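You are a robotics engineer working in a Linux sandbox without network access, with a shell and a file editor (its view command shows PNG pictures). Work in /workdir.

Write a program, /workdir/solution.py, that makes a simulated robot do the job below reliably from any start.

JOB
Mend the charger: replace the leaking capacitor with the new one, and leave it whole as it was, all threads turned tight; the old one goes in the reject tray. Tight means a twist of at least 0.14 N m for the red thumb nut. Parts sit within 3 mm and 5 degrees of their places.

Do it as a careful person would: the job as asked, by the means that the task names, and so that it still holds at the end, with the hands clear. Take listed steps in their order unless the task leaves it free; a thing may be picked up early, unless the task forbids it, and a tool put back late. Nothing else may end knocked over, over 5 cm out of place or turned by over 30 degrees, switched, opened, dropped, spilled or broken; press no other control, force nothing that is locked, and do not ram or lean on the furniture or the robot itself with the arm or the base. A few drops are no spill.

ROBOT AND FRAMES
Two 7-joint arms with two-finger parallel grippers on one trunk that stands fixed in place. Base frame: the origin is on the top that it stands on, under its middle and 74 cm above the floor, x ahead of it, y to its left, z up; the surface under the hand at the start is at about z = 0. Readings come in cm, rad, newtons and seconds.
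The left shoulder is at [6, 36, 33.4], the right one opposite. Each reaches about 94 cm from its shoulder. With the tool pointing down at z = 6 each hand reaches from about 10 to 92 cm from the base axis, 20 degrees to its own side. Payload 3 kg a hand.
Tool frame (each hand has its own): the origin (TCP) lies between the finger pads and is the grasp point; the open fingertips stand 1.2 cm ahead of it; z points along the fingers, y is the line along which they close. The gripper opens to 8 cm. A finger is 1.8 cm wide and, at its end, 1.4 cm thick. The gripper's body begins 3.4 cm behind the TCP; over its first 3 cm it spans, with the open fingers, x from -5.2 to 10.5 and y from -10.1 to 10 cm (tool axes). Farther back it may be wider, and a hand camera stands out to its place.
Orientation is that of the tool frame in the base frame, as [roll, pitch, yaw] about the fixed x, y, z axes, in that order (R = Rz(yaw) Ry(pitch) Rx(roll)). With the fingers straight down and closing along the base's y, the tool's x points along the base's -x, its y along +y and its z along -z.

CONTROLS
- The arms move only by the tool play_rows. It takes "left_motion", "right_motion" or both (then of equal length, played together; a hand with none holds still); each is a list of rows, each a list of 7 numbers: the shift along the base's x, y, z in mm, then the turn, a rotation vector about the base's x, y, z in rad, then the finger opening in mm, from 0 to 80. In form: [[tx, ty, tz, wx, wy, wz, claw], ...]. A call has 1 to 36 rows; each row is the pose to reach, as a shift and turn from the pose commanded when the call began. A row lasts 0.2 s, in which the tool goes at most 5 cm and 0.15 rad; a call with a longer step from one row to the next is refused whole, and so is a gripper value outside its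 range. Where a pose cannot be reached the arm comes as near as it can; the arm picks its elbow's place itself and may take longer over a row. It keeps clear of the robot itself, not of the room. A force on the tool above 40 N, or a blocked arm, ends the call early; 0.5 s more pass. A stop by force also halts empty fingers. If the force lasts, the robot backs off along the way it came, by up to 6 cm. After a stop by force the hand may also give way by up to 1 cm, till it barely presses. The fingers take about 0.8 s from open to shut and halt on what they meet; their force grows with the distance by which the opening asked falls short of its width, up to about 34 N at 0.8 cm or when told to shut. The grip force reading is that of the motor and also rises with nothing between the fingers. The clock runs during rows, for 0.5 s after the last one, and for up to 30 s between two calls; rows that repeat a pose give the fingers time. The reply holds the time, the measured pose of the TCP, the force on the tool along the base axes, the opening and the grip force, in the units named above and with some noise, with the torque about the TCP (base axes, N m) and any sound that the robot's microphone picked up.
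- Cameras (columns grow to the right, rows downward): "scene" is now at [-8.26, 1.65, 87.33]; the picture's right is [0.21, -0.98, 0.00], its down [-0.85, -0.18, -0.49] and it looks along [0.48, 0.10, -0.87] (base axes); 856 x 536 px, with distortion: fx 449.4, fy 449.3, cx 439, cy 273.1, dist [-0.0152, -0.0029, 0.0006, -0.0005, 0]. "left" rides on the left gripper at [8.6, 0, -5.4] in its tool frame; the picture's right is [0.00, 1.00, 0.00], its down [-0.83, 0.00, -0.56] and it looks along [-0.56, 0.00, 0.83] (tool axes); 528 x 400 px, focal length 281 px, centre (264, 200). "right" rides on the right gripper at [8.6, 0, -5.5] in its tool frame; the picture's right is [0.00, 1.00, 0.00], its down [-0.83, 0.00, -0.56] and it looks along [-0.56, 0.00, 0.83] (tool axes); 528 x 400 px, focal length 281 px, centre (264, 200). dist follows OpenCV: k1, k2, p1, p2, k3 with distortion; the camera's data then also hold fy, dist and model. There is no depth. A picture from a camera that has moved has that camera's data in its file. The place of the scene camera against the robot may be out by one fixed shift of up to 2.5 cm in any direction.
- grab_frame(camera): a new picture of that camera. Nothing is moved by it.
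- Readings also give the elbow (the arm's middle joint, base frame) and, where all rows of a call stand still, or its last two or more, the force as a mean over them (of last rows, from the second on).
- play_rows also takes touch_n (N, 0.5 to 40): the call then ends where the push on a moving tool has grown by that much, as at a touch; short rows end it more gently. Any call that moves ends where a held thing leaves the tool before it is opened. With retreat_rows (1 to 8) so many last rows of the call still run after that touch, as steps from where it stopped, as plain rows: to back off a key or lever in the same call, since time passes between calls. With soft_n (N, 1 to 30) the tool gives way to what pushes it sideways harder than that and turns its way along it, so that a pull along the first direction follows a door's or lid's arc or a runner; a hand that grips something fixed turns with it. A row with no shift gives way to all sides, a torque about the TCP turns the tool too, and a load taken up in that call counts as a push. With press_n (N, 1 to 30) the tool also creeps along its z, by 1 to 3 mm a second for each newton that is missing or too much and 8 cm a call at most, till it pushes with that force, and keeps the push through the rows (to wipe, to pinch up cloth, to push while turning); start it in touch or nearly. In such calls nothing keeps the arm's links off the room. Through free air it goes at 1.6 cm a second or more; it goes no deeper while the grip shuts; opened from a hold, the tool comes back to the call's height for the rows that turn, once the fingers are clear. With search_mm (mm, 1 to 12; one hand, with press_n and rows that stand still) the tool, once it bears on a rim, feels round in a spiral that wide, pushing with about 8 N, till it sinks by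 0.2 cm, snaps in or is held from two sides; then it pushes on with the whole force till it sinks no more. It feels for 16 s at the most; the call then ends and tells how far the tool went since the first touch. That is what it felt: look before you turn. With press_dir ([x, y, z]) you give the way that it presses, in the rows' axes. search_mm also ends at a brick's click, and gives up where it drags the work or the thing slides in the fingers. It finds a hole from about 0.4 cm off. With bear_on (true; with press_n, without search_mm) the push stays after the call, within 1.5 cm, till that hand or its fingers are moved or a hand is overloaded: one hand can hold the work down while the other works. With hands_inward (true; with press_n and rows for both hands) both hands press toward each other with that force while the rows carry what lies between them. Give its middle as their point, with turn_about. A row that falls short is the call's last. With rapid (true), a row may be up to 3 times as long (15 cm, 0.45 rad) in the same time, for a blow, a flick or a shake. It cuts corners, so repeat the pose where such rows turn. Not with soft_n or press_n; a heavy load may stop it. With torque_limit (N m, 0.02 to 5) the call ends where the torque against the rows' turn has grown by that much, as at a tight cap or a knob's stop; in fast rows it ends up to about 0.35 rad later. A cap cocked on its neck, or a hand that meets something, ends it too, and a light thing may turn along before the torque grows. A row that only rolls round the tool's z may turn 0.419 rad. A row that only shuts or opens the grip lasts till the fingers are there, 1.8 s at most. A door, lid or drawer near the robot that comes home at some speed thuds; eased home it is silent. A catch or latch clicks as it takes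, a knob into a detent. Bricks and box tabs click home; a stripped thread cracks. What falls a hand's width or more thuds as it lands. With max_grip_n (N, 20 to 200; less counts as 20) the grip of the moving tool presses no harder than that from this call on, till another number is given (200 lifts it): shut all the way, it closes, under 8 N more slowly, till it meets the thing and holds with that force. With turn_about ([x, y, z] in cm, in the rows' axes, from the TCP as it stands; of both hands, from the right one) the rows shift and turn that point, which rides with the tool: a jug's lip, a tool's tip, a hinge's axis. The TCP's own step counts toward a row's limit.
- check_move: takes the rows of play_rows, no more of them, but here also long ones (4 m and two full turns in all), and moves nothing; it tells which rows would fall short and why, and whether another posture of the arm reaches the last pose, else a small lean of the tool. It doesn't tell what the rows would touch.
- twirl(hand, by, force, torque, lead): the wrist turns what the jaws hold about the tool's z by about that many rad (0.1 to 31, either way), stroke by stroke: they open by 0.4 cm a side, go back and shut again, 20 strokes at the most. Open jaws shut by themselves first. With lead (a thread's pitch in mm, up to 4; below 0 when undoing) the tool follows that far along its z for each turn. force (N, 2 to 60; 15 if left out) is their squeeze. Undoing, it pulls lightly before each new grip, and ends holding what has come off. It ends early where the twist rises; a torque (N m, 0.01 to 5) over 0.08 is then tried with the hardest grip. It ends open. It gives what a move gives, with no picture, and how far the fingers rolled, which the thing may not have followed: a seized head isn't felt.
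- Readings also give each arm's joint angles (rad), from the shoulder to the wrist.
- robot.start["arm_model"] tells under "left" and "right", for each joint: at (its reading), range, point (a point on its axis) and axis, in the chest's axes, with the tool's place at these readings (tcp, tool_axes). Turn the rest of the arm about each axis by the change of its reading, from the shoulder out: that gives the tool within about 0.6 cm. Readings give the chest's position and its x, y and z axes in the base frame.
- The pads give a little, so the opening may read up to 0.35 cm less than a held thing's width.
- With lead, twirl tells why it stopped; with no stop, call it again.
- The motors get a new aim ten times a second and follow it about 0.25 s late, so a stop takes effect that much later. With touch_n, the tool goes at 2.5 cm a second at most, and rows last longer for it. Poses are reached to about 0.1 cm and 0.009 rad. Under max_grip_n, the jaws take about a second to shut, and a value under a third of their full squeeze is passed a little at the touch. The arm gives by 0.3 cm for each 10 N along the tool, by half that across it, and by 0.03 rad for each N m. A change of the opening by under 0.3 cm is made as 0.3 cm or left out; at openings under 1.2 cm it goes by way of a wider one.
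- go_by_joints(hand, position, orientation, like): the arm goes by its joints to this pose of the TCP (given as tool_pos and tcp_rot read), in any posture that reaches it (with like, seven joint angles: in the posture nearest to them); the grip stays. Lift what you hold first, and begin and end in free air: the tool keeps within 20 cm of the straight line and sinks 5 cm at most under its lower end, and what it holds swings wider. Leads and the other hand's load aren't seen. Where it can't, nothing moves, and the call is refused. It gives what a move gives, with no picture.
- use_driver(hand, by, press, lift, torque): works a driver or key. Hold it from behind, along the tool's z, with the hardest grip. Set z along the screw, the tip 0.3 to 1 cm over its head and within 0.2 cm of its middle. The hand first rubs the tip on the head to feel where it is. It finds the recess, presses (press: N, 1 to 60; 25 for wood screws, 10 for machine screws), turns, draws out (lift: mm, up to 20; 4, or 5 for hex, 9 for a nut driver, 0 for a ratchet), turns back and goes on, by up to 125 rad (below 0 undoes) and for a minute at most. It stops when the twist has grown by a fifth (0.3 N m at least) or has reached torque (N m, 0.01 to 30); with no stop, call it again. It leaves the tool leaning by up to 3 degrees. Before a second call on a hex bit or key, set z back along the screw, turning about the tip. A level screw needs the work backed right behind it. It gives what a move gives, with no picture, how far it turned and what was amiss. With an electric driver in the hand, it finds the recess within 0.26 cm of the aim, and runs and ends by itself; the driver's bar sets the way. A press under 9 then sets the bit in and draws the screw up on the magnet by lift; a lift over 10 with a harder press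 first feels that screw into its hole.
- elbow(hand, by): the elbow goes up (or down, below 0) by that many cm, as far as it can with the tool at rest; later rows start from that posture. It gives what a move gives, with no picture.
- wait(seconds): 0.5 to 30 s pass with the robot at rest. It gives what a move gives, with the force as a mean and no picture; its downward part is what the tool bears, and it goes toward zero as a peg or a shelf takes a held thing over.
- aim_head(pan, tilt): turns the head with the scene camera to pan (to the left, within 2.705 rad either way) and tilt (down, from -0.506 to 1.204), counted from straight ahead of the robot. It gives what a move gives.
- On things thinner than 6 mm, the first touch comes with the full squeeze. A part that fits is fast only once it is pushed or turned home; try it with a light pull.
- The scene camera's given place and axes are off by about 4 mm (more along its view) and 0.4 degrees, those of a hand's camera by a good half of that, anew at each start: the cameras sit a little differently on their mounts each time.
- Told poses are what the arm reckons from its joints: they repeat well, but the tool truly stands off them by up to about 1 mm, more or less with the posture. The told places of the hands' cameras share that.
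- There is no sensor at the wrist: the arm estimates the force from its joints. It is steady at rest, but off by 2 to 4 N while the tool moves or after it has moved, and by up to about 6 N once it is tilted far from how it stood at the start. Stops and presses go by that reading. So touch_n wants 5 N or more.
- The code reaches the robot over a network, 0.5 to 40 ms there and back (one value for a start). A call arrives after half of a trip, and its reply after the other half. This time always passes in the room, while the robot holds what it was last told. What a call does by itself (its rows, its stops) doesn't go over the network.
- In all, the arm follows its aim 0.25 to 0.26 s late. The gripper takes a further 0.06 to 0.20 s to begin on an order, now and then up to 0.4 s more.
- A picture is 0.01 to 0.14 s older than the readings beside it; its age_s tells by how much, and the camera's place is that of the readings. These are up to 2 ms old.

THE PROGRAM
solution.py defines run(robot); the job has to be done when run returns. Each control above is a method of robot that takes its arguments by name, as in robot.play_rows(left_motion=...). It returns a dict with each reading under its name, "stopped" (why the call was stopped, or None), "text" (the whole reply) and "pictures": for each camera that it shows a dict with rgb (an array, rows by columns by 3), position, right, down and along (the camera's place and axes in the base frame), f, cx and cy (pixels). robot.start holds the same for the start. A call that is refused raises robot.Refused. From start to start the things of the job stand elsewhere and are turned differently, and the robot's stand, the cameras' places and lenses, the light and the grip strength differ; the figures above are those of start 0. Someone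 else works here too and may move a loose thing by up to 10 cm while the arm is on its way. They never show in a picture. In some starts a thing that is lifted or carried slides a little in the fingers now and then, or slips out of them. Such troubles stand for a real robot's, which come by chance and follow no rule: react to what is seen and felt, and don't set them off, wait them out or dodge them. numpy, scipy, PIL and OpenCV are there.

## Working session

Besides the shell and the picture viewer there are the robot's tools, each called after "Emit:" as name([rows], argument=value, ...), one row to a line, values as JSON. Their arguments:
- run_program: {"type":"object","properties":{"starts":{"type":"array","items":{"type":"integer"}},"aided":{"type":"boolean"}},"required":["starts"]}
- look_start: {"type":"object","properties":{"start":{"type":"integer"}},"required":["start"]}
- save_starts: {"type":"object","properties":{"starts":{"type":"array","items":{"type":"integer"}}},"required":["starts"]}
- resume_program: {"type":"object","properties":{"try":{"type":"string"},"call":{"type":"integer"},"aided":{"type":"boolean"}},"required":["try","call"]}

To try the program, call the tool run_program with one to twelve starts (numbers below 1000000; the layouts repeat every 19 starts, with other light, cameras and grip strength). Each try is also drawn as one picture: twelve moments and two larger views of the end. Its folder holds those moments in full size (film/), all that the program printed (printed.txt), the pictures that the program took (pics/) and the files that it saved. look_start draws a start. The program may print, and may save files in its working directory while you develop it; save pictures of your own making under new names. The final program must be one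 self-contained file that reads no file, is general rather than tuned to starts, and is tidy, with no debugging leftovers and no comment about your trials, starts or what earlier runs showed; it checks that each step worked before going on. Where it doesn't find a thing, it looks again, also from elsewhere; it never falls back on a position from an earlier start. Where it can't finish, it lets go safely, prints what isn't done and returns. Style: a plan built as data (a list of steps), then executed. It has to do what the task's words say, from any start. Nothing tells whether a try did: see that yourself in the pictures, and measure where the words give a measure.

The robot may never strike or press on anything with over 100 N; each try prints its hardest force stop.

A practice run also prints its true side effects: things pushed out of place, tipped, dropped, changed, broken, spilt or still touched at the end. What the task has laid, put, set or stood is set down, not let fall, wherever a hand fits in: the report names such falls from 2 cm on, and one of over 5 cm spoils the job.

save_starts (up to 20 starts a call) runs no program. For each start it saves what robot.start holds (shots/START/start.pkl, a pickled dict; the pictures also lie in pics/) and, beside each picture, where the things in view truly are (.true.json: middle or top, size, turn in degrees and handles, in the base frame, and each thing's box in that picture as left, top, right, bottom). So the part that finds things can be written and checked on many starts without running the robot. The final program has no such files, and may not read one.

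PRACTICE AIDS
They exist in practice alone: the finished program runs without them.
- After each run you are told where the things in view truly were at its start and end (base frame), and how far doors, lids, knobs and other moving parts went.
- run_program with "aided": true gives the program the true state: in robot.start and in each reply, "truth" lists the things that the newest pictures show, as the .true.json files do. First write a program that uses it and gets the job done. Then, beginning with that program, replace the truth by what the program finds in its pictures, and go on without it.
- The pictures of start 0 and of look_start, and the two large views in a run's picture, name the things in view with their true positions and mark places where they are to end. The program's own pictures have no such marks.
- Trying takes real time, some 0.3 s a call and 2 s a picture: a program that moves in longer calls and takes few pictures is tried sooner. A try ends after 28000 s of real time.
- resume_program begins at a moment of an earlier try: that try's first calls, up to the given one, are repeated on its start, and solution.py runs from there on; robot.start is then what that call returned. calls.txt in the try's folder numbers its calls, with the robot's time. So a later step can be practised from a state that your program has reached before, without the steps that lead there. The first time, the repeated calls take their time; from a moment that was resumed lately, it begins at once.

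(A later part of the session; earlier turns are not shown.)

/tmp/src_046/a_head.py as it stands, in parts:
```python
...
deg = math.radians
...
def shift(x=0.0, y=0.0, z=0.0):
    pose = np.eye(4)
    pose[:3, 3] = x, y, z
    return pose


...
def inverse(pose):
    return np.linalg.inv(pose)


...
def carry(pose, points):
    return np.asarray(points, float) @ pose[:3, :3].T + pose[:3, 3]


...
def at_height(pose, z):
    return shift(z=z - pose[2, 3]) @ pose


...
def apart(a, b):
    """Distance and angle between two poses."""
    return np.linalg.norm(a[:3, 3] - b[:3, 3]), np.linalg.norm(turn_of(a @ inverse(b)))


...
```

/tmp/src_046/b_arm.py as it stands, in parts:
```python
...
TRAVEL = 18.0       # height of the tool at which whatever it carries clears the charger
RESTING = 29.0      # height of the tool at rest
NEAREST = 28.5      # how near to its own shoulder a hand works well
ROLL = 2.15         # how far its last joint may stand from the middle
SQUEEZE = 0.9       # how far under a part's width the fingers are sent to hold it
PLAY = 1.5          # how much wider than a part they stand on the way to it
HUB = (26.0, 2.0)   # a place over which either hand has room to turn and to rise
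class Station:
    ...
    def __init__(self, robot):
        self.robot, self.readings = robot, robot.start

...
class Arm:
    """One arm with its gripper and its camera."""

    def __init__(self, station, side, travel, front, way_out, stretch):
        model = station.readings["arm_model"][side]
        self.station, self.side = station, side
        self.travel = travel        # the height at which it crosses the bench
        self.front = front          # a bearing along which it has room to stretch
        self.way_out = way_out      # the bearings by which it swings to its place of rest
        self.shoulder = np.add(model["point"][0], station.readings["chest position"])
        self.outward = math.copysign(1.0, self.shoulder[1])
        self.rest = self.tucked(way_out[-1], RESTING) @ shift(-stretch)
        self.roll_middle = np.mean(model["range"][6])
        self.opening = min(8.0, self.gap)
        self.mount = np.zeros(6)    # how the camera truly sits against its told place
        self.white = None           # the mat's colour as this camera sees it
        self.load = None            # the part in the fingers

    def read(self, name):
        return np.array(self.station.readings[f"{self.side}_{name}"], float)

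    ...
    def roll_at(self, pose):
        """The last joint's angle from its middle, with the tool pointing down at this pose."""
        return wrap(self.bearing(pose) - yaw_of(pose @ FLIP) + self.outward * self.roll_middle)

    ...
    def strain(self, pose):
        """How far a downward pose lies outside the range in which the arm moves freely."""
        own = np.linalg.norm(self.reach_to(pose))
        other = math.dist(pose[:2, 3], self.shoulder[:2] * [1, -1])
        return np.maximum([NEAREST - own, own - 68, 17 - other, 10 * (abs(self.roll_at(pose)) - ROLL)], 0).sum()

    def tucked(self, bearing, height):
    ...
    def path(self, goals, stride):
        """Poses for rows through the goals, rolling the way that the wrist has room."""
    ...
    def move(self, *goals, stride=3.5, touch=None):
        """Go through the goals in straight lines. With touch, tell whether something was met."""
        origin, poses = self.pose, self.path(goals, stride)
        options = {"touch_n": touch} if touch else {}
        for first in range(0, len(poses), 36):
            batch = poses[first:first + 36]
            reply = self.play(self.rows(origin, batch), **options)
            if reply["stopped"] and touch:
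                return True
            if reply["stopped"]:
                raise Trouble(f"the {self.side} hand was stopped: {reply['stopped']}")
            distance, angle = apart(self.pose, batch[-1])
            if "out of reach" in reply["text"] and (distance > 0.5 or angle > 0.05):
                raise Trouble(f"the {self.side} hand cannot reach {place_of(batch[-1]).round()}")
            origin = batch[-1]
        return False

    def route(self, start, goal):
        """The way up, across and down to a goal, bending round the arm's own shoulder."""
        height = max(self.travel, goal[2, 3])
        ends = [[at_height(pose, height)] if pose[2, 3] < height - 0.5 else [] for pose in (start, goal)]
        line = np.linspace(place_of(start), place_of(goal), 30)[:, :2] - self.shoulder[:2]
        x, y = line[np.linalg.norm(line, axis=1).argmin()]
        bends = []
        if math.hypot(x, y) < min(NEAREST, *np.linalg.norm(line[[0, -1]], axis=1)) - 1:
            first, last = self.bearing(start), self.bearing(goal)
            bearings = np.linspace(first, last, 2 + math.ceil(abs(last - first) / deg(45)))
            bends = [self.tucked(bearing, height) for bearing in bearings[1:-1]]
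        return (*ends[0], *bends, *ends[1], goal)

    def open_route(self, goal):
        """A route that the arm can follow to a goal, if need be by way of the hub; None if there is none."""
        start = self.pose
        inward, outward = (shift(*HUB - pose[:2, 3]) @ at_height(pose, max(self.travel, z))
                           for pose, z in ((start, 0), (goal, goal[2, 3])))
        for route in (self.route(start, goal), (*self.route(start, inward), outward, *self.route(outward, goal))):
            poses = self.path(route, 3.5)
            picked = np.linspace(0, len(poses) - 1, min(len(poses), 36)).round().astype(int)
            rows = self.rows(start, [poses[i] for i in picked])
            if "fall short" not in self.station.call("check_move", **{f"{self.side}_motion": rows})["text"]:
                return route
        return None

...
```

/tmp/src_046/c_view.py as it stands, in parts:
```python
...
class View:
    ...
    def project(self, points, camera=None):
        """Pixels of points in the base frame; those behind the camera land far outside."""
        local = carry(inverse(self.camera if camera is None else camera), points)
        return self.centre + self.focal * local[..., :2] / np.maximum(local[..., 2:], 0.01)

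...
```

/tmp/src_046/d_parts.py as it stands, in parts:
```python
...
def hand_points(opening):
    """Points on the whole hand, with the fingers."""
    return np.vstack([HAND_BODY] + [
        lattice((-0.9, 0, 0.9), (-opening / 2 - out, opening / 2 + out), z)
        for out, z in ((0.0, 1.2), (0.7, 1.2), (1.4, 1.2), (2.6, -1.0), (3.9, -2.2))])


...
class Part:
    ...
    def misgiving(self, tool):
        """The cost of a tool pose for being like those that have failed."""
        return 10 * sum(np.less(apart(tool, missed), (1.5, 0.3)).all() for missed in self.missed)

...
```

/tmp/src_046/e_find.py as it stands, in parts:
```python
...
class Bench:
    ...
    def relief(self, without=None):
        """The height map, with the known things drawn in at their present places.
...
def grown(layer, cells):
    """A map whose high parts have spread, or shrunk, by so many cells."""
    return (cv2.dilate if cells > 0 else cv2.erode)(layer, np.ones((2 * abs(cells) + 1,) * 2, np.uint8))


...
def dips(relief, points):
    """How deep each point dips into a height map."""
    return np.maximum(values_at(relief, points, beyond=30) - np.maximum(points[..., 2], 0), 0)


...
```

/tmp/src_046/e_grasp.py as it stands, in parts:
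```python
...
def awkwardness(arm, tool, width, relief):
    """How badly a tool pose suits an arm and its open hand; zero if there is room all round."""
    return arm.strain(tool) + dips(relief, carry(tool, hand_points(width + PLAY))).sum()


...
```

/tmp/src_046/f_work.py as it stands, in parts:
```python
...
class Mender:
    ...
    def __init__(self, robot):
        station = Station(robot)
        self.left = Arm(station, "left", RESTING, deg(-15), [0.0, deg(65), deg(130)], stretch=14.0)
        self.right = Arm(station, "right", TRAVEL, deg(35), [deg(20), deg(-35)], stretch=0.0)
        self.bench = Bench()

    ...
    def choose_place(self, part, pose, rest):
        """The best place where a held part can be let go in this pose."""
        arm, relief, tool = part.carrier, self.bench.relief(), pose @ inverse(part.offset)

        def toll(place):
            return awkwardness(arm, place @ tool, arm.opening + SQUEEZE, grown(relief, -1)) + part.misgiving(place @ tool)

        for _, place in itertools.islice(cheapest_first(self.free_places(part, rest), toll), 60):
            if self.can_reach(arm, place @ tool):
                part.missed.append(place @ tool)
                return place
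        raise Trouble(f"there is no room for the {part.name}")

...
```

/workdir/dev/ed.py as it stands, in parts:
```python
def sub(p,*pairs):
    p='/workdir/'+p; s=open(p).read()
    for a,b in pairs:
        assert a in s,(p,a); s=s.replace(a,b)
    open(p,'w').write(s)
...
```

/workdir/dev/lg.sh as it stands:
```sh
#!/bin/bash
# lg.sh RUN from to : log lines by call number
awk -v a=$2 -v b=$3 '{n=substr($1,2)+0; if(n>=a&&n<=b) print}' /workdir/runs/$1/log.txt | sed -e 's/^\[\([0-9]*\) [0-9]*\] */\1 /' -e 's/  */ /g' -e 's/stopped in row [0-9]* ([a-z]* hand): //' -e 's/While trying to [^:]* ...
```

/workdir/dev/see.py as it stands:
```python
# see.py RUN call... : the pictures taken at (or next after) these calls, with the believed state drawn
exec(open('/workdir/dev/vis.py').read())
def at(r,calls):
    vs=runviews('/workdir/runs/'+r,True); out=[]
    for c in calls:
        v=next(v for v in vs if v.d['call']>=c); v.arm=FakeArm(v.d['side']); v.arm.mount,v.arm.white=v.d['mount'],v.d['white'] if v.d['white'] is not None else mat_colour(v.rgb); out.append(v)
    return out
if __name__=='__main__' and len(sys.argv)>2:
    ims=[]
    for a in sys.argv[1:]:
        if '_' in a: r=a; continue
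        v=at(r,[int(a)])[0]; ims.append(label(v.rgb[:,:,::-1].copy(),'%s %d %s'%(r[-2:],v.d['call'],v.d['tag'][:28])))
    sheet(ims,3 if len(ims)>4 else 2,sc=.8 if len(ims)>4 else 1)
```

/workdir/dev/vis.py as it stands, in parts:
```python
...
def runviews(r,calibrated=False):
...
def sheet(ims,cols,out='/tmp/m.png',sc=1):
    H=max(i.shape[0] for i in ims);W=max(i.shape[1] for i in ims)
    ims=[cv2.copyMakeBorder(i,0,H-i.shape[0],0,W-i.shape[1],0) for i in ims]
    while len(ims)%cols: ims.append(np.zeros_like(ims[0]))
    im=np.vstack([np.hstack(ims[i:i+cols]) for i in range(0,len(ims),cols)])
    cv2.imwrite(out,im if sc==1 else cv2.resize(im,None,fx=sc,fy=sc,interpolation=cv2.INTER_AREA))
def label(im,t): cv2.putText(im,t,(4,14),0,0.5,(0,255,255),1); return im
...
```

```bash
cd /workdir && awk '$1>=398 && $1<=456' runs/046_start73/joints.txt | sed 's/  */ /g' | cut -c1-125
```

```text
398 play_ [39. -9. 18.] [ 0.4 0.1 0.5 2.4 -0.8 1.2 -0.6] [-26. 74. 29.] [-2.2 -0.1 -0.1 2.3 -0. 0.9 0. ]
401 play_ [ 28. -14. 7.] [-0.2 -1.3 2. 2.9 2. 0.8 0. ] [-26. 74. 29.] [-2.2 -0.1 -0.1 2.3 -0. 0.9 0. ]
402 play_ [ 28. -14. 5.] [-0.2 -1.4 2.1 2.9 2. 0.8 0. ] [-26. 74. 29.] [-2.2 -0.1 -0.1 2.3 -0. 0.9 0. ]
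403 play_ [ 28. -14. 2.] [-0.2 -1.4 2.2 2.8 2.1 0.8 0. ] [-26. 74. 29.] [-2.2 -0.1 -0.1 2.3 -0. 0.9 0. ]
404 play_ [ 28. -14. 2.] [-0.2 -1.4 2.2 2.8 2.1 0.8 0. ] [-26. 74. 29.] [-2.2 -0.1 -0.1 2.3 -0. 0.9 0. ]
405 play_ [ 27. -14. 5.] [-0.2 -1.3 2.1 2.9 2. 0.8 0.1] [-26. 74. 29.] [-2.2 -0.1 -0.1 2.3 -0. 0.9 0. ]
407 elbow [ 27. -14. 5.] [-1. -0.6 2.3 2.7 2.7 -0. -1.2] [-26. 74. 29.] [-2.2 -0.1 -0.1 2.3 -0. 0.9 0. ]
410 play_ [ 27. -14. 24.] [ 0.3 -0.3 0.8 2.6 2.9 -0.6 -1.8] [-26. 74. 29.] [-2.2 -0.1 -0.1 2.3 -0. 0.9 0. ]
445 play_ [19. 8. 18.] [ 0.7 0.2 0.9 2.5 1.7 -0.4 -1.2] [-26. 74. 29.] [-2.2 -0.1 -0.1 2.3 -0. 0.9 0. ]
451 play_ [ 29. -10. 18.] [ 0.7 -0.3 0.2 2.9 0.1 0.6 -0.8] [-26. 74. 29.] [-2.2 -0.1 -0.1 2.3 -0. 0.9 0. ]
454 play_ [ 39. -24. 29.] [ 0.3 -0.6 0.1 2.7 0.1 1. -0.1] [-26. 74. 29.] [-2.2 -0.1 -0.1 2.3 -0. 0.9 0. ]
455 go_by [ 39. -24. 29.] [ 0.3 -0.6 0. 2.7 0. 1. -0. ] [-26. 74. 29.] [-2.2 -0.1 -0.1 2.3 -0. 0.9 0. ]
456 go_by [ 35. -56. 29.] [-0.6 -0.6 -0. 2.7 0. 1. -0. ] [-26. 74. 29.] [-2.2 -0.1 -0.1 2.3 -0. 0.9 0. ]
```

```bash
cd /workdir
cat > /tmp/e2.py <<'EOF'
exec(open('/workdir/dev/ed.py').read())
sub('src/b_arm.py',
('''        """Go through the goals in straight lines. With touch, tell whether something was met."""
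        origin, poses = self.pose, self.path(goals, stride)
        options = {"touch_n": touch} if touch else {}
''','''        """Go through the goals in straight lines. With touch, do so in one call and tell if something was met."""
        origin, options = self.pose, {}
        if touch:
            stride, options = max(stride, apart(origin, goals[-1])[0] / 34), {"touch_n": touch}
        poses = self.path(goals, stride)
'''),
('''    def __init__(self, station, side, travel, front, way_out, stretch):
''','''    def __init__(self, station, side, travel, berth, front, way_out, stretch):
'''),
('''        self.front = front ''','''        self.berth = berth          # how far its hand keeps from the other arm's shoulder
        self.front = front '''),
('''        return np.maximum([NEAREST - own, own - 68, 17 - other, 10 * (abs(self.roll_at(pose)) - ROLL)], 0).sum()
''','''        roll = abs(self.roll_at(pose))
        return np.maximum([NEAREST - own, own - FARTHEST, self.berth - other, 10 * (roll - ROLL)], 0).sum()
'''),
('''ROLL = 2.15 ''','''FARTHEST = 68.0     # and how far from it
ROLL = 2.15 '''))
sub('src/e_grasp.py',
('''    return arm.strain(tool) + dips(relief, carry(tool, hand_points(width + PLAY))).sum()
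''','''    hand = carry(tool, hand_points(width + PLAY))
    from_mast = np.linalg.norm(hand[:, :2], axis=1).min()
    return arm.strain(tool) + dips(relief, hand).sum() + 2 * max(7.5 - from_mast, 0)
'''))
sub('src/f_work.py',
('''        self.left = Arm(station, "left", RESTING, deg(-15), [0.0, deg(65), deg(130)], stretch=14.0)
        self.right = Arm(station, "right", TRAVEL, deg(35), [deg(20), deg(-35)], stretch=0.0)
''','''        self.left = Arm(station, "left", RESTING, berth=24, front=deg(-15), way_out=[0, deg(65), deg(130)], stretch=14)
        self.right = Arm(station, "right", TRAVEL, berth=17, front=deg(35), way_out=[deg(20), deg(-35)], stretch=0)
'''),
('''        arm, relief, tool = part.carrier, self.bench.relief(), pose @ inverse(part.offset)

        def toll(place):
            return awkwardness(arm, place @ tool, arm.opening + SQUEEZE, grown(relief, -1)) + part.misgiving(place @ tool)
''','''        arm, relief, tool = part.carrier, grown(self.bench.relief(), -1), pose @ inverse(part.offset)

        def toll(place):
            goal = place @ tool
            return 2 * arm.strain(goal) + awkwardness(arm, goal, arm.opening + SQUEEZE, relief) + part.misgiving(goal)
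'''))
EOF
python3 /tmp/e2.py && grep -n "Arm(" dev/*.py | head; ./build.sh full.py
```

```text
dev/ce.py:12:        c=np.array(t[0]['centre']); d=load(f); a=FakeArm(); a.mount,a.white=d['mount'],d['white']; v=mkview(d,a)
dev/d1.py:2:    st=Station(robot); L,R=Arm(st,'left'),Arm(st,'right')
dev/ga.py:13:        d=load(f); a=FakeArm(); a.mount,a.white=d['mount'],d['white']; v=mkview(d,a); pose=v.tool@d['state']['things'][held[0]][1]
dev/pk.py:10:    a=FakeArm()
dev/see.py:6:        v=next(v for v in vs if v.d['call']>=c); v.arm=FakeArm(v.d['side']); v.arm.mount,v.arm.white=v.d['mount'],v.d['white'] if v.d['white'] is not None else mat_colour(v.rgb); out.append(v)
dev/sl.py:11:        d=load(f); a=FakeArm(); a.mount,a.white=d['mount'],d['white']; v=mkview(d,a); pose=v.tool@d['state']['things'][held[0]][1]
dev/vis.py:11:    arms={'left':FakeArm('left'),'right':FakeArm()}
```

Emit:
run_program(starts=[75,76,77,78,79,80,81,82,83,84,85,86], aided=true)

```text
start 75: the program ran to its end; ended at 1353 s after 615 calls; force stops 0; side effects: none; picture: runs/047_start75/film.png
truly, at the start (base frame, cm): regulator board middle [32.8, 20.0, 7.9], turned -90.0 degrees; slotted guard middle [32.8, 20.0, 9.5], turned -90.0 degrees; new capacitor middle [28.3, -4.9, 1.5], turned 102.0 degrees; red thumb nut middle [32.8, 25.8, 10.9], turned -90.0 degrees; red thumb nut middle [32.8, 14.2, 10.9], turned -90.0 degrees; leaking capacitor middle [32.8, 20.0, 4.2], turned -90.0 degrees; reject tray top [38.5, 1.6, 0.4], turned 95.0 degrees; charger leaflet middle [58.0, 10.7, 13.3], turned -82.0 degrees; reject tray middle [38.5, 1.6, 1.4], turned -85.0 degrees; red plug middle [36.3, -21.2, 0.7], turned -20.0 degrees; yellow plug middle [32.6, -18.4, 0.7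], turned -20.0 degrees; charger middle [36.0, 20.0, 5.6], turned -90.0 degrees; capacitor holder middle [26.4, 6.4, 0.6], turned -95.0 degrees; black plug middle [28.7, -19.2, 0.7], turned -20.0 degrees
truly, at the end (base frame, cm): regulator board middle [32.7, 20.1, 7.9], turned -90.0 degrees; slotted guard middle [32.7, 20.1, 9.4], turned -90.0 degrees; new capacitor middle [32.7, 20.0, 4.2], turned -90.0 degrees; red thumb nut middle [32.7, 25.8, 10.9], turned 75.0 degrees; red thumb nut middle [32.7, 14.2, 10.9], turned 23.0 degrees; leaking capacitor middle [37.4, 2.1, 1.9], turned 108.0 degrees; reject tray top [38.5, 1.6, 0.4], turned 95.0 degrees; wiring chart middle [64.9, -43.0, 13.3], turned -90.0 degrees
282 While trying to plug in the new capacitor: the new capacitor is not where it was.
615 The charger is mended.

start 76: the program ran to its end; ended at 794 s after 414 calls; force stops 0; side effects: none; picture: runs/047_start76/film.png
truly, at the start (base frame, cm): regulator board middle [32.8, 15.0, 7.9], turned -90.0 degrees; slotted guard middle [32.8, 15.0, 9.5], turned -90.0 degrees; new capacitor middle [24.1, 18.1, 1.5], turned 151.0 degrees; red thumb nut middle [32.8, 20.8, 10.9], turned -90.0 degrees; red thumb nut middle [32.8, 9.2, 10.9], turned -90.0 degrees; leaking capacitor middle [32.8, 15.0, 4.2], turned -90.0 degrees; reject tray top [38.5, -1.2, 0.4], turned 97.0 degrees; charger leaflet middle [56.7, 16.7, 13.3], turned -89.0 degrees; reject tray middle [38.5, -1.2, 1.4], turned -83.0 degrees; charger middle [36.0, 15.0, 5.6], turned -90.0 degrees; capacitor holder middle [25.1, 0.4, 0.6], turned -119.0 degrees
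truly, at the end (base frame, cm): new capacitor middle [9.3, -12.5, 1.5], turned -29.0 degrees; capacitor holder middle [25.1, 0.4, 0.6], turned -119.0 degrees; wiring chart middle [64.9, -48.0, 13.3], turned -90.0 degrees; reject tray middle [38.5, -1.2, 1.4], turned -83.0 degrees; charger middle [35.9, 15.0, 5.6], turned -90.0 degrees
250 While trying to put the leaking capacitor in the reject tray: the old capacitor slipped out of the fingers.
332 While trying to plug in the new capacitor: the new capacitor is not where it was.
384 While trying to plug in the new capacitor: the new capacitor slipped out of the fingers.
387 While trying to plug in the new capacitor: the left hand cannot reach [42. 36. 29.].
390 While trying to plug in the new capacitor: the left hand cannot reach [42. 36. 29.].
393 While trying to plug in the new capacitor: the left hand cannot reach [42. 36. 29.].
396 While trying to plug in the new capacitor: the left hand cannot reach [42. 36. 29.].
396 Not done: plug in the new capacitor; put the board back; put the second sleeve back; put the first sleeve back; put the guard back; turn the second th
399 While trying to let go: the left hand cannot reach [42. 36. 29.].
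402 While trying to let go: the left hand cannot reach [42. 36. 29.].
405 While trying to let go: the left hand cannot reach [42. 36. 29.].
408 While trying to let go: the left hand cannot reach [42. 36. 29.].
411 While trying to let go: the left hand cannot reach [42. 36. 29.].
414 While trying to let go: the left hand cannot reach [42. 36. 29.].

start 77: the program ran to its end; ended at 1296 s after 578 calls; force stops 0; side effects: none; picture: runs/047_start77/film.png
truly, at the start (base frame, cm): regulator board middle [22.8, 15.0, 7.9], turned -90.0 degrees; slotted guard middle [22.8, 15.0, 9.5], turned -90.0 degrees; new capacitor middle [12.3, 9.3, 1.5], turned 173.0 degrees; red thumb nut middle [22.8, 20.8, 10.9], turned -90.0 degrees; red thumb nut middle [22.8, 9.2, 10.9], turned -90.0 degrees; reject tray top [34.2, -1.0, 0.4], turned 89.0 degrees; charger leaflet middle [51.0, 14.0, 13.3], turned -89.0 degrees; reject tray middle [34.2, -1.0, 1.4], turned -91.0 degrees; charger middle [26.0, 15.0, 5.6], turned -90.0 degrees
truly, at the end (base frame, cm): regulator board middle [22.8, 15.0, 7.9], turned -90.0 degrees; spacer sleeve middle [22.7, 20.7, 8.5], turned -90.0 degrees; slotted guard middle [22.7, 14.9, 9.4], turned -90.0 degrees; new capacitor middle [22.7, 15.0, 4.2], turned 90.0 degrees; red thumb nut middle [22.7, 20.8, 10.9], turned -23.0 degrees; red thumb nut middle [22.7, 9.2, 10.9], turned 102.0 degrees; leaking capacitor middle [36.6, -1.5, 2.8], turned -118.0 degrees; reject tray top [34.2, -1.0, 0.4], turned 89.0 degrees; wiring chart middle [54.9, -48.0, 13.3], turned -90.0 degrees; red plug middle [26.3, -26.2, 0.7], turned -20.0 degrees
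243 While trying to put the leaking capacitor in the reject tray: the old capacitor slipped out of the fingers.
578 The charger is mended.

start 78: the program ran to its end; ended at 1265 s after 551 calls; force stops 0; side effects: none; picture: runs/047_start78/film.png
truly, at the start (base frame, cm): regulator board middle [32.8, 15.0, 7.9], turned -90.0 degrees; slotted guard middle [32.8, 15.0, 9.5], turned -90.0 degrees; new capacitor middle [25.0, -8.4, 1.5], turned 135.0 degrees; red thumb nut middle [32.8, 20.8, 10.9], turned -90.0 degrees; red thumb nut middle [32.8, 9.2, 10.9], turned -90.0 degrees; leaking capacitor middle [32.8, 15.0, 4.2], turned -90.0 degrees; reject tray top [41.8, -3.3, 0.4], turned 97.0 degrees; charger leaflet middle [59.4, 10.4, 13.3], turned -90.0 degrees; charger middle [36.0, 15.0, 5.6], turned -90.0 degrees; wiring chart middle [64.9, -48.0, 13.3], turned -90.0 degrees
truly, at the end (base frame, cm): regulator board middle [32.6, 15.1, 7.9], turned -90.0 degrees; spacer sleeve middle [32.6, 9.2, 8.5], turned -92.0 degrees; slotted guard middle [32.7, 15.1, 9.4], turned -90.0 degrees; new capacitor middle [32.7, 15.0, 4.2], turned 90.0 degrees; red thumb nut middle [32.7, 20.8, 10.9], turned 75.0 degrees; red thumb nut middle [32.6, 9.2, 10.9], turned 29.0 degrees; leaking capacitor middle [42.0, -1.8, 1.9], turned -56.0 degrees; reject tray top [41.8, -3.3, 0.4], turned 97.0 degrees; wiring chart middle [64.9, -48.0, 13.3], turned -90.0 degrees; red plug middle [36.3, -26.2, 0.7], turned -20.0 degrees; white plug middle [25.0, -25.4, 0.7], turned -20.0 degrees; black plug middle [28.7, -24.2, 0.7], turned -20.0 degrees; yellow plug middle [32.6, -23.4, 0.7], turned -20.0 degrees
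551 The charger is mended.

start 79: the program ran to its end; ended at 1319 s after 603 calls; force stops 0; side effects: none; picture: runs/047_start79/film.png
truly, at the start (base frame, cm): regulator board middle [22.8, 15.0, 7.9], turned -90.0 degrees; slotted guard middle [22.8, 15.0, 9.5], turned -90.0 degrees; new capacitor middle [12.1, 14.3, 1.5], turned -30.0 degrees; red thumb nut middle [22.8, 20.8, 10.9], turned -90.0 degrees; red thumb nut middle [22.8, 9.2, 10.9], turned -90.0 degrees; leaking capacitor middle [22.8, 15.0, 4.2], turned -90.0 degrees; reject tray top [32.5, -3.2, 0.4], turned 93.0 degrees; charger leaflet middle [52.4, 20.7, 13.3], turned -88.0 degrees; reject tray middle [32.5, -3.2, 1.4], turned -87.0 degrees; charger middle [26.0, 15.0, 5.6], turned -90.0 degrees
truly, at the end (base frame, cm): regulator board middle [22.7, 15.1, 7.9], turned -90.0 degrees; spacer sleeve middle [22.6, 9.2, 8.5], turned -92.0 degrees; slotted guard middle [22.7, 15.1, 9.4], turned -91.0 degrees; new capacitor middle [22.7, 15.0, 4.2], turned 90.0 degrees; red thumb nut middle [22.7, 20.8, 10.9], turned 93.0 degrees; red thumb nut middle [22.6, 9.2, 10.9], turned 91.0 degrees; leaking capacitor middle [31.6, -2.4, 1.9], turned -79.0 degrees; reject tray top [32.6, -3.2, 0.4], turned 93.0 degrees; wiring chart middle [54.9, -48.0, 13.3], turned -90.0 degrees; red plug middle [26.3, -26.2, 0.7], turned -20.0 degrees
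603 The charger is mended.

start 80: the program ran to its end; ended at 1331 s after 599 calls; force stops 0; side effects: none; picture: runs/047_start80/film.png
truly, at the start (base frame, cm): regulator board middle [22.8, 20.0, 7.9], turned -90.0 degrees; slotted guard middle [22.8, 20.0, 9.5], turned -90.0 degrees; new capacitor middle [15.2, -2.1, 1.5], turned 16.0 degrees; red thumb nut middle [22.8, 25.8, 10.9], turned -90.0 degrees; red thumb nut middle [22.8, 14.2, 10.9], turned -90.0 degrees; reject tray top [29.2, -1.9, 0.4], turned 74.0 degrees; charger leaflet middle [49.5, 22.4, 13.3], turned -80.0 degrees; reject tray middle [29.2, -1.9, 1.4], turned -106.0 degrees; charger middle [26.0, 20.0, 5.6], turned -90.0 degrees
truly, at the end (base frame, cm): regulator board middle [22.6, 20.0, 7.9], turned -89.0 degrees; slotted guard middle [22.6, 20.0, 9.4], turned -90.0 degrees; new capacitor middle [22.6, 19.9, 4.2], turned 90.0 degrees; red thumb nut middle [22.6, 25.7, 10.9], turned 94.0 degrees; red thumb nut middle [22.7, 14.1, 10.9], turned 90.0 degrees; leaking capacitor middle [30.9, -1.2, 1.9], turned -7.0 degrees; reject tray top [29.2, -1.9, 0.4], turned 74.0 degrees; wiring chart middle [54.9, -43.0, 13.3], turned -90.0 degrees
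599 The charger is mended.

start 81: the program ran to its end; ended at 1268 s after 568 calls; force stops 0; side effects: none; picture: runs/047_start81/film.png
truly, at the start (base frame, cm): regulator board middle [22.8, 15.0, 7.9], turned -90.0 degrees; slotted guard middle [22.8, 15.0, 9.5], turned -90.0 degrees; new capacitor middle [12.5, -9.7, 1.5], turned 101.0 degrees; red thumb nut middle [22.8, 20.8, 10.9], turned -90.0 degrees; red thumb nut middle [22.8, 9.2, 10.9], turned -90.0 degrees; leaking capacitor middle [22.8, 15.0, 4.2], turned -90.0 degrees; reject tray top [29.3, -5.5, 0.4], turned 84.0 degrees; charger leaflet middle [49.1, 6.4, 13.3], turned -81.0 degrees; reject tray middle [29.3, -5.5, 1.4], turned -96.0 degrees
truly, at the end (base frame, cm): regulator board middle [22.8, 15.1, 7.9], turned -90.0 degrees; slotted guard middle [22.8, 15.0, 9.4], turned -90.0 degrees; new capacitor middle [22.7, 15.0, 4.2], turned 90.0 degrees; red thumb nut middle [22.7, 20.8, 10.9], turned 97.0 degrees; red thumb nut middle [22.7, 9.2, 10.9], turned 79.0 degrees; leaking capacitor middle [27.9, -4.9, 1.9], turned 23.0 degrees; reject tray top [29.3, -5.5, 0.4], turned 84.0 degrees; wiring chart middle [54.9, -48.0, 13.3], turned -90.0 degrees; red plug middle [26.3, -26.2, 0.7], turned -20.0 degrees
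568 The charger is mended.

start 82: the program ran to its end; ended at 1317 s after 603 calls; force stops 0; side effects: none; picture: runs/047_start82/film.png
truly, at the start (base frame, cm): regulator board middle [27.8, 15.0, 7.9], turned -90.0 degrees; slotted guard middle [27.8, 15.0, 9.5], turned -90.0 degrees; new capacitor middle [26.6, 30.3, 1.5], turned 42.0 degrees; red thumb nut middle [27.8, 20.8, 10.9], turned -90.0 degrees; red thumb nut middle [27.8, 9.2, 10.9], turned -90.0 degrees; leaking capacitor middle [27.8, 15.0, 4.2], turned -90.0 degrees; reject tray top [33.1, -2.4, 0.4], turned 77.0 degrees; charger leaflet middle [51.6, 6.3, 13.3], turned -90.0 degrees; charger middle [31.0, 15.0, 5.6], turned -90.0 degrees; reject tray middle [33.1, -2.4, 1.4], turned -103.0 degrees
truly, at the end (base frame, cm): regulator board middle [27.7, 14.9, 7.9], turned -89.0 degrees; slotted guard middle [27.7, 14.9, 9.4], turned -89.0 degrees; new capacitor middle [27.7, 14.9, 4.2], turned 90.0 degrees; red thumb nut middle [27.6, 20.7, 10.9], turned 80.0 degrees; red thumb nut middle [27.7, 9.1, 10.9], turned 12.0 degrees; leaking capacitor middle [32.5, -1.1, 1.9], turned -95.0 degrees; reject tray top [33.1, -2.4, 0.4], turned 77.0 degrees; wiring chart middle [59.9, -48.0, 13.3], turned -90.0 degrees; red plug middle [31.3, -26.2, 0.7], turned -20.0 degrees; yellow plug middle [27.6, -23.4, 0.7], turned -20.0 degrees; black plug middle [23.7, -24.2, 0.7], turned -20.0 degrees; white plug middle [20.0, -25.4, 0.7], turned -20.0 degrees
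603 The charger is mended.

start 83: the program ran to its end; ended at 1293 s after 549 calls; force stops 0; side effects: none; picture: runs/047_start83/film.png
truly, at the start (base frame, cm): regulator board middle [32.8, 15.0, 7.9], turned -90.0 degrees; slotted guard middle [32.8, 15.0, 9.5], turned -90.0 degrees; new capacitor middle [18.4, 9.8, 1.5], turned 77.0 degrees; red thumb nut middle [32.8, 20.8, 10.9], turned -90.0 degrees; red thumb nut middle [32.8, 9.2, 10.9], turned -90.0 degrees; leaking capacitor middle [32.8, 15.0, 4.2], turned -90.0 degrees; reject tray top [40.2, -3.4, 0.4], turned 89.0 degrees; charger leaflet middle [59.1, 11.1, 13.3], turned -85.0 degrees; reject tray middle [40.2, -3.4, 1.4], turned -91.0 degrees; charger middle [36.0, 15.0, 5.6], turned -90.0 degrees; red plug middle [36.3, -26.2, 0.7], turned -20.0 degrees
truly, at the end (base frame, cm): regulator board middle [32.8, 15.1, 7.9], turned -90.0 degrees; slotted guard middle [32.8, 15.1, 9.4], turned -90.0 degrees; new capacitor middle [32.8, 14.9, 4.2], turned 90.0 degrees; red thumb nut middle [32.8, 20.8, 10.9], turned 73.0 degrees; red thumb nut middle [32.7, 9.2, 10.9], turned 15.0 degrees; leaking capacitor middle [39.5, -3.6, 1.9], turned -72.0 degrees; reject tray top [40.2, -3.4, 0.4], turned 89.0 degrees; wiring chart middle [64.9, -48.0, 13.3], turned -90.0 degrees; red plug middle [36.3, -26.2, 0.7], turned -20.0 degrees; white plug middle [25.0, -25.4, 0.7], turned -20.0 degrees; black plug middle [28.7, -24.2, 0.7], turned -20.0 degrees; yellow plug middle [32.6, -23.4, 0.7], turned -20.0 degrees
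549 The charger is mended.

start 84: the program ran to its end; ended at 1327 s after 568 calls; force stops 0; side effects: none; picture: runs/047_start84/film.png
truly, at the start (base frame, cm): regulator board middle [27.8, 20.0, 7.9], turned -90.0 degrees; slotted guard middle [27.8, 20.0, 9.5], turned -90.0 degrees; new capacitor middle [11.7, 13.9, 1.5], turned -145.0 degrees; red thumb nut middle [27.8, 25.8, 10.9], turned -90.0 degrees; red thumb nut middle [27.8, 14.2, 10.9], turned -90.0 degrees; leaking capacitor middle [27.8, 20.0, 4.2], turned -90.0 degrees; reject tray top [32.8, 2.9, 0.4], turned 95.0 degrees; charger leaflet middle [53.2, 13.8, 13.3], turned -98.0 degrees; reject tray middle [32.8, 2.9, 1.4], turned -85.0 degrees; charger middle [31.0, 20.0, 5.6], turned -90.0 degrees
truly, at the end (base frame, cm): regulator board middle [27.8, 20.1, 7.9], turned -90.0 degrees; slotted guard middle [27.9, 20.1, 9.4], turned -90.0 degrees; new capacitor middle [27.8, 20.0, 4.3], turned 90.0 degrees; red thumb nut middle [27.8, 25.8, 10.9], turned 55.0 degrees; red thumb nut middle [27.8, 14.2, 10.9], turned 9.0 degrees; leaking capacitor middle [33.1, 4.3, 1.9], turned -57.0 degrees; reject tray top [32.8, 2.9, 0.4], turned 95.0 degrees; wiring chart middle [59.9, -43.0, 13.3], turned -90.0 degrees
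568 The charger is mended.

start 85: the program ran to its end; ended at 1292 s after 569 calls; force stops 0; side effects: none; picture: runs/047_start85/film.png
truly, at the start (base frame, cm): regulator board middle [32.8, 25.0, 7.9], turned -90.0 degrees; slotted guard middle [32.8, 25.0, 9.5], turned -90.0 degrees; new capacitor middle [20.3, 21.4, 1.5], turned 86.0 degrees; red thumb nut middle [32.8, 30.8, 10.9], turned -90.0 degrees; red thumb nut middle [32.8, 19.2, 10.9], turned -90.0 degrees; leaking capacitor middle [32.8, 25.0, 4.2], turned -90.0 degrees; reject tray top [39.5, 6.7, 0.4], turned 72.0 degrees; charger leaflet middle [61.2, 26.4, 13.3], turned -93.0 degrees; reject tray middle [39.5, 6.7, 1.4], turned -108.0 degrees; charger middle [36.0, 25.0, 5.6], turned -90.0 degrees
truly, at the end (base frame, cm): regulator board middle [32.6, 25.0, 7.9], turned -90.0 degrees; slotted guard middle [32.6, 25.1, 9.4], turned -90.0 degrees; new capacitor middle [32.6, 25.0, 4.2], turned 90.0 degrees; red thumb nut middle [32.6, 30.8, 10.9], turned 60.0 degrees; red thumb nut middle [32.7, 19.2, 10.9], turned 76.0 degrees; leaking capacitor middle [40.1, 6.6, 1.9], turned -125.0 degrees; reject tray top [39.5, 6.7, 0.4], turned 72.0 degrees; wiring chart middle [64.9, -38.0, 13.3], turned -90.0 degrees
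250 While trying to put the leaking capacitor in the reject tray: the old capacitor slipped out of the fingers.
569 The charger is mended.

start 86: the program ran to its end; ended at 1342 s after 610 calls; force stops 0; side effects: none; picture: runs/047_start86/film.png
truly, at the start (base frame, cm): regulator board middle [27.8, 15.0, 7.9], turned -90.0 degrees; slotted guard middle [27.8, 15.0, 9.5], turned -90.0 degrees; new capacitor middle [17.9, 13.3, 1.5], turned 37.0 degrees; red thumb nut middle [27.8, 20.8, 10.9], turned -90.0 degrees; red thumb nut middle [27.8, 9.2, 10.9], turned -90.0 degrees; leaking capacitor middle [27.8, 15.0, 4.2], turned -90.0 degrees; reject tray top [34.0, -5.5, 0.4], turned 86.0 degrees; charger leaflet middle [54.3, 11.9, 13.3], turned -95.0 degrees; charger middle [31.0, 15.0, 5.6], turned -90.0 degrees; reject tray middle [34.0, -5.5, 1.4], turned -94.0 degrees
truly, at the end (base frame, cm): regulator board middle [27.8, 15.1, 7.9], turned -90.0 degrees; slotted guard middle [27.8, 15.1, 9.4], turned -90.0 degrees; new capacitor middle [27.8, 15.0, 4.2], turned 89.0 degrees; red thumb nut middle [27.8, 20.8, 10.9], turned 72.0 degrees; red thumb nut middle [27.7, 9.2, 10.9], turned -171.0 degrees; leaking capacitor middle [32.9, -3.3, 1.9], turned -86.0 degrees; reject tray top [34.0, -5.5, 0.4], turned 86.0 degrees; wiring chart middle [59.9, -48.0, 13.3], turned -90.0 degrees; red plug middle [31.3, -26.2, 0.7], turned -20.0 degrees; yellow plug middle [27.6, -23.4, 0.7], turned -20.0 degrees; black plug middle [23.7, -24.2, 0.7], turned -20.0 degrees; white plug middle [20.0, -25.4, 0.7], turned -20.0 degrees
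610 The charger is mended.
```

```bash
cd /workdir && dev/lg.sh 047_start76 240 392 200; awk '$1>=374 && $1<=390' runs/047_start76/joints.txt | sed 's/  */ /g' | cut -c1-125; dev/lg.sh 047_start77 236 262 200
```

```text
243 confirm charger d[ 0.09 -0.12 0. ] dyaw-0.1 s0.73
248 take hold[0.02 0. 3.53] rot[ 0.1 0.3 35. ] gap2.88
249 play_rows z7.49 F [0.0, -0.1, -1.7] gap 2.88 heard: pop 
250 play_rows z18.04 F [1.1, -0.1, -1.1] gap 1.97 the held thing left the tool 
250 *** the old capacitor slipped out of the fingers.
254 find reject tray [38.49 -1.34 1.4 ] yaw97.4 err[-0.01 -0.14 -0. ] true -83.0/0
266 examine old capacitor at [35. 15. 4.] s0.57/m36/t90/z2.5 s0.56/m35/t90/z2.5 s0.55/m34/t90/z2.5 n30 1s [35.14 15.3 3.95] yaw-173.0 tilt90.0 err[ 0.14 0. -0.35] true -98.0/59
266 find old capacitor [35.14 15.3 3.95] yaw-173.0 tilt90.0 err[ 0.14 0. -0.35] true -98.0/59
267 choose_grasp right move it w2.9 [35.6 15.4 4.1] yaw7 lean-0 awk4.2
271 confirm old capacitor d[0.59 0.04 0. ] dyaw1.1 s0.45
274 take hold[-1.51 -0. 0.21] rot[127.1 0.4 127.1] gap2.95
277 place_in_tray [38.5 -1.3 2.6] yaw7 lean-10
280 confirm reject tray d[0.04 0.05 0. ] dyaw0.0 s0.72
282 play_rows z2.62 F [0.1, 0.0, 0.9] gap 2.93 TOUCH 
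288 find reject tray [38.51 -1.36 1.4 ] yaw97.3 err[ 0.01 -0.16 -0. ] true -83.0/0
288 STEP 11 gather what has gone astray j [ 0.8 0. -0. -0.8]
288 STEP 12 plug in the new capacitor j [ 0.8 0. -0. -0.8]
292 find charger [35.87 14.93 5.6 ] yaw90.2 err[-0.03 -0.07 0. ] true -90.0/0
296 find new capacitor [24.27 17.81 1.5 ] yaw-30.0 tilt90.0 err[ 0.17 -0.29 0. ] true 151.0/90
297 choose_grasp right move it w2.9 [24.4 17.8 1.7] yaw150 lean-0 awk0.0
301 confirm new capacitor d[0.06 0. 0. ] dyaw0.1 s0.79
304 take hold[-2.02 -0. 0.21] rot[-126.9 0. -127.6] gap2.86
307 choose_place [18.4 -8. 1.7] yaw-180 lean0 tilt90 rest90
311 play_rows z1.75 F [0.3, -0.7, -0.4] gap 2.86 TOUCH 
314 set_down new capacitor s0.14 [17.91 -8.32 1.5 ] yaw0.3 tilt90.0 err[ 0.01 -0.12 0. ] true -90.0/90
318 find new capacitor [17.84 -8.35 1.5 ] yaw0.1 tilt90.0 err[-0.06 -0.15 0. ] true -90.0/90
319 elbow z17.99 F [0.1, -1.0, -0.6] gap 4.37 right hand OOR: row 1 
328 choose_grasp left pass it over w2.9 [16.9 -8.3 1.7] yaw0 lean-0 awk0.0
332 *** the new capacitor is not where it was.
345 find charger [35.86 14.93 5.6 ] yaw90.1 err[-0.04 -0.07 -0. ] true -90.0/0
365 examine new capacitor at [ 11. -12. 2.] s0.75/m84/t90/z0.0 s0.73/m84/t90/z0.0 s0.73/m84/t90/z0.0 n24 2s [ 10.88 -11.62 1.5 ] yaw159.3 tilt90.0 err[ 0.08 -0.02 0. ] true -20.0/90
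365 find new capacitor [ 10.88 -11.62 1.5 ] yaw159.3 tilt90.0 err[ 0.08 -0.02 0. ] true -20.0/90
374 choose_grasp left move it w4.6 [ 10.8 -11.7 1.7] yaw159 lean-0 awk0.0
378 confirm new capacitor d[ 0.25 -0.04 0. ] dyaw1.0 s0.83
382 take hold[0.03 1.62 0.19] rot[ 41.8 -100.8 100.8] gap4.66
384 play_rows z17.99 F [-0.4, -1.4, 0.8] gap 3.7 heard: thud | the held thing left the tool 
384 *** the new capacitor slipped out of the fingers.
387 play_rows z27.27 F [0.8, -0.1, 0.0] gap 3.7 left hand OOR: row 4 (row 4: the arm would meet the other arm; short by 1.7 cm and 0.0 rad) 
387 *** the left hand cannot reach [42. 36. 29.].
390 play_rows z27.26 F [0.8, -0.1, 0.0] gap 3.7 left hand OOR: row 1 (row 1: the arm would meet the other arm; short by 1.7 cm and 0.0 rad) 
390 *** the left hand cannot reach [42. 36. 29.].
375 play_ [ 35. -56. 29.] [-0.6 -0.6 0. 2.7 -0. 1. 0. ] [41. 36. 29.] [-0. -0.6 0. 2.7 0. 1. -0. ]
377 play_ [ 35. -56. 29.] [-0.6 -0.6 0. 2.7 -0. 1. 0. ] [ 11. -12. 6.] [ 1.3 0.4 0.2 2.5 -0.2 0.3 -1.9]
379 play_ [ 35. -56. 29.] [-0.6 -0.6 0. 2.7 -0. 1. 0. ] [ 11. -12. 2.] [ 1.3 0.5 0.2 2.4 -0.3 0.3 -1.8]
380 play_ [ 35. -56. 29.] [-0.6 -0.6 0. 2.7 -0. 1. 0. ] [ 11. -12. 2.] [ 1.3 0.5 0.2 2.4 -0.3 0.3 -1.8]
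381 play_ [ 35. -56. 29.] [-0.6 -0.6 0. 2.7 -0. 1. 0. ] [ 11. -12. 2.] [ 1.2 0.5 0.2 2.4 -0.3 0.3 -1.8]
382 play_ [ 35. -56. 29.] [-0.6 -0.6 0. 2.7 -0. 1. 0. ] [ 11. -12. 2.] [ 1.2 0.5 0.2 2.4 -0.3 0.3 -1.8]
383 play_ [ 35. -56. 29.] [-0.6 -0.6 0. 2.7 -0. 1. 0. ] [ 11. -12. 3.] [ 1.2 0.4 0.2 2.4 -0.3 0.3 -1.8]
384 play_ [ 35. -56. 29.] [-0.6 -0.6 0. 2.7 -0. 1. 0. ] [ 11. -12. 18.] [ 1.1 0. 0.4 2.5 -0. 0.6 -2. ]
387 play_ [ 35. -56. 29.] [-0.6 -0.6 0. 2.7 -0. 1. 0. ] [ 11. -12. 27.] [ 1.1 -0.1 0.4 2.4 0.1 0.9 -2.1]
390 play_ [ 35. -56. 29.] [-0.6 -0.6 0. 2.7 -0. 1. 0. ] [ 11. -12. 27.] [ 1.1 -0.1 0.4 2.4 0.1 0.9 -2.1]
238 confirm charger d[ 0.05 -0.1 0. ] dyaw-0.0 s0.69
241 take hold[ 0.01 -0. 3.68] rot[-0. 0. 35.1] gap2.88
242 play_rows z7.56 F [1.0, -0.6, -0.2] gap 2.88 heard: pop 
243 play_rows z18.04 F [2.2, -0.4, -0.5] gap 1.96 the held thing left the tool 
243 *** the old capacitor slipped out of the fingers.
247 find reject tray [34.27 -1.03 1.4 ] yaw89.2 err[ 0.07 -0.03 -0. ] true -91.0/0
259 examine old capacitor at [15. 18. 2.] s0.92/m68/t0/z-0.0 s0.92/m68/t180/z-0.0 s0.89/m66/t0/z-0.0 n14 1s [14.72 18.03 1.97] yaw36.9 err[ 0.12 -0.07 -0.43] true -47.0/180
259 find old capacitor [14.72 18.03 1.97] yaw36.9 err[ 0.12 -0.07 -0.43] true -47.0/180
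260 choose_grasp right fit it w2.9 [14.7 18. 3.6] yaw67 lean-0 awk0.0
```

```bash
cd /workdir && python3 dev/see.py 047_start77 244 250 2>&1 | tail -3
```

```text
(no output)
```

```bash
cd /workdir && cat > /tmp/e3.py <<'EOF'
exec(open('/workdir/dev/ed.py').read())
sub('src/b_arm.py',
('''    def route(self, start, goal):
        """The way up, across and down to a goal, bending round the arm's own shoulder."""
        height = max(self.travel, goal[2, 3])
''','''    def route(self, start, goal, height=None):
        """The way up, across and down to a goal, bending round the arm's own shoulder."""
        height = height or max(self.travel, goal[2, 3])
'''),
('''        inward, outward = (shift(*HUB - pose[:2, 3]) @ at_height(pose, max(self.travel, z))
                           for pose, z in ((start, 0), (goal, goal[2, 3])))
        for route in (self.route(start, goal), (*self.route(start, inward), outward, *self.route(outward, goal))):
''','''        low, high = np.clip(start[2, 3], TRAVEL, self.travel), max(self.travel, goal[2, 3])
        inward, outward = (shift(*HUB - pose[:2, 3]) @ at_height(pose, z) for pose, z in ((start, low), (goal, high)))
        by_hub = (*self.route(start, inward, low), outward, *self.route(outward, goal))
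        for route in (self.route(start, goal), by_hub):
'''))
EOF
python3 /tmp/e3.py
for f in runs/0{20,33,35,43,45,46,47}_start*/printed.txt; do s=$(grep -o "[0-9]* While trying to [^:]*: the [a-z ]* slipped" $f | sed 's/While trying to \([a-z]*\)[^:]*: the/\1/; s/ slipped//' | tr '\n' ';'); [ -n "$s" ] && echo "$(dirname $f | cut -c6-) $s"; done
```

```text
020_start9 42 undo first nut;80 lift guard;
033_start35 59 undo first nut;
035_start21 259 put board;429 turn first nut;
035_start34 87 undo second nut;107 undo second nut;
035_start47 123 lift first sleeve;210 put old capacitor;
043_start48 421 put guard;
043_start58 75 undo second nut;160 lift second sleeve;363 put guard;
045_start42 71 undo first nut;94 undo first nut;115 undo first nut;136 undo first nut;158 undo first nut;181 undo first nut;
045_start60 66 undo first nut;150 undo second nut;495 put guard;
045_start64 425 put guard;
045_start65 614 turn first nut;
046_start73 280 plug new capacitor;
047_start76 250 put old capacitor;384 plug new capacitor;
047_start77 243 put old capacitor;
047_start85 250 put old capacitor;
```

```bash
cd /workdir && cat dev/sg.py dev/cz.py | head -50; dev/lg.sh 045_start60 490 560 200 | head -20
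```

```text
# sg.py RUN part from to : sightings of a lost part in the saved views, against the truth
__name__='x'; exec(open('/workdir/dev/see.py').read())
import time
NAMES={'old capacitor':'leaking capacitor','board':'regulator board','guard':'slotted guard','first sleeve':'spacer sleeve','second sleeve':'spacer sleeve','first nut':'red thumb nut','second nut':'red thumb nut'}
r,name,a,z=sys.argv[1],sys.argv[2].replace('_',' '),int(sys.argv[3]),int(sys.argv[4])
S=max((s for s in(pickle.load(open(f,'rb')) for f in sorted(glob.glob('runs/'+r+'/s[0-9]*.pkl'))) if s['call']<=a),key=lambda s:s['call'])
vs=[v for v in runviews('runs/'+r,True) if a<=v.d['call']<=z]; prev=None; ims=[]
for v in vs:
    b=benchof(v); set_heights(b,S['state']['heights']); p=b.th[name]; p.carrier=p.offset=None; p.last_seen=UPRIGHT
    others=[o.middle for o in b.placed() if o.kind is p.kind]
    ts=[t for t in v.d['truth'] or [] if t['name']==NAMES.get(name,name) and 'centre' in t and all(math.dist(t['centre'],o)>1 for o in others)]
    show=lambda fs:' | '.join('s%.2f m%.0f t%.0f h%.0f %s'%(f.support,f.merit,math.degrees(tilt_of(f.pose)),math.degrees(heading_of(p.kind,f.pose)),middle_of(p.kind,f.pose).round(1) if f is fs[0] else '') for f in fs[:4])
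    t0=time.time(); fs=b.sightings(p,[v])
    print(v.d['call'],v.d['side'][0],[(t['centre'],t['tilt']) for t in ts][:1],show(fs),'n%d %.1fs'%(len(fs),time.time()-t0))
    if ts and prev is not None and prev.arm is v.arm:
        f2=b.sightings(p,[prev,v],near=np.array(ts[0]['centre'])); print('     pair',show(f2)); fs=f2 or fs
    if ts:
        c=v.project(np.array(ts[0]['centre'])); im=draw(v,[(p.kind.patches,fs[0].pose)] if fs else [],sc=3); cl=cv2.resize(classes(v),None,fx=3,fy=3,interpolation=0)
        ims.append(label(np.vstack([cv2.getRectSubPix(i,(200,180),tuple((3*c).tolist())) for i in(im,cl)]),str(v.d['call'])))
    prev=v
sheet(ims[:16],8)
# cz.py RUN part call... : zoomed pictures with the believed pose (before the picture) drawn
__name__='x'; exec(open('/workdir/dev/see.py').read())
ims=[]
for a in sys.argv[1:]:
    if 'start' in a: r=a; continue
    if not a.isdigit(): name=a.replace('_',' '); continue
    v=at(r,[int(a)])[0]; b=benchof(v); p=b.th[name]; pose=p.pose if p.offset is not None else v.d['state']['last'][name]
    c=v.project(middle_of(p.kind,pose)); s=np.ptp(v.project(np.vstack(solids_of(p.kind,pose))),axis=0).max()*1.7; sc=300/s
    im=draw(v,[(p.kind.patches,pose)] if os.environ.get('D') else [],sc=sc)
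    ims.append(label(cv2.getRectSubPix(im,(300,300),tuple((c*sc).tolist())),'%s %d %s'%(r[-2:],v.d['call'],v.d['side'][0])))
sheet(ims,4)
494 take hold[ 0.05 -0. 1.58] rot[-0. -0.1 0. ] gap5.46
495 play_rows z18.07 F [0.0, -0.8, 0.3] gap 4.56 heard: thud | the held thing left the tool 
495 *** the guard slipped out of the fingers.
499 find charger [26.02 14.91 5.6 ] yaw90.4 err[ 0.02 0.01 -0. ] true -90.0/0
515 examine guard at [22. 38. 1.] s0.59/m124/t0/z-0.0 s0.57/m120/t0/z-0.0 n2 0s [22.6 39.49 0.8 ] yaw44.7 err[ 0.1 -0.11 -0. ] true -135.0/180
515 find guard [22.6 39.49 0.8 ] yaw44.7 err[ 0.1 -0.11 -0. ] true -135.0/180
515 *** neither hand can get at the guard.
519 find charger [26.1 14.9 5.6] yaw90.4 err[ 0.1 0. -0. ] true -90.0/0
529 elbow z18.03 F [2.1, -1.3, 1.8] gap 4.56 right hand OOR: row 1 
544 examine guard at [21. 38. 1.] s0.55/m121/t0/z-0.0 s0.46/m89/t0/z-0.0 s0.51/m87/t6/z-0.2 n3 0s [22.36 39.16 0.8 ] yaw44.5 err[-0.14 -0.44 -0. ] true -135.0/180
544 find guard [22.36 39.16 0.8 ] yaw44.5 err[-0.14 -0.44 -0. ] true -135.0/180
544 *** neither hand can get at the guard.
548 find charger [26.02 14.89 5.6 ] yaw90.4 err[ 0.02 -0.01 -0. ] true -90.0/0
558 elbow z17.95 F [1.3, -2.4, 1.6] gap 4.56 right hand OOR: row 1 
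```

```bash
cd /workdir && cat > /tmp/z.py <<'EOF'
__name__='x'; exec(open('/workdir/dev/see.py').read())
ims=[]
for v in runviews('runs/045_start60',True):
    if not 495<v.d['call']<=545: continue
    ts=[t for t in v.d['truth'] or [] if t['name']=='slotted guard']
    if not ts: continue
    c=v.project(np.array(ts[0]['centre']))
    ims.append(label(cv2.getRectSubPix(cv2.resize(v.rgb,None,fx=1.5,fy=1.5),(300,260),tuple((1.5*c).tolist())),'%d %s'%(v.d['call'],v.d['side'][0])))
sheet(ims[:8],4)
EOF
python3 /tmp/z.py
```

```text
(no output)
```

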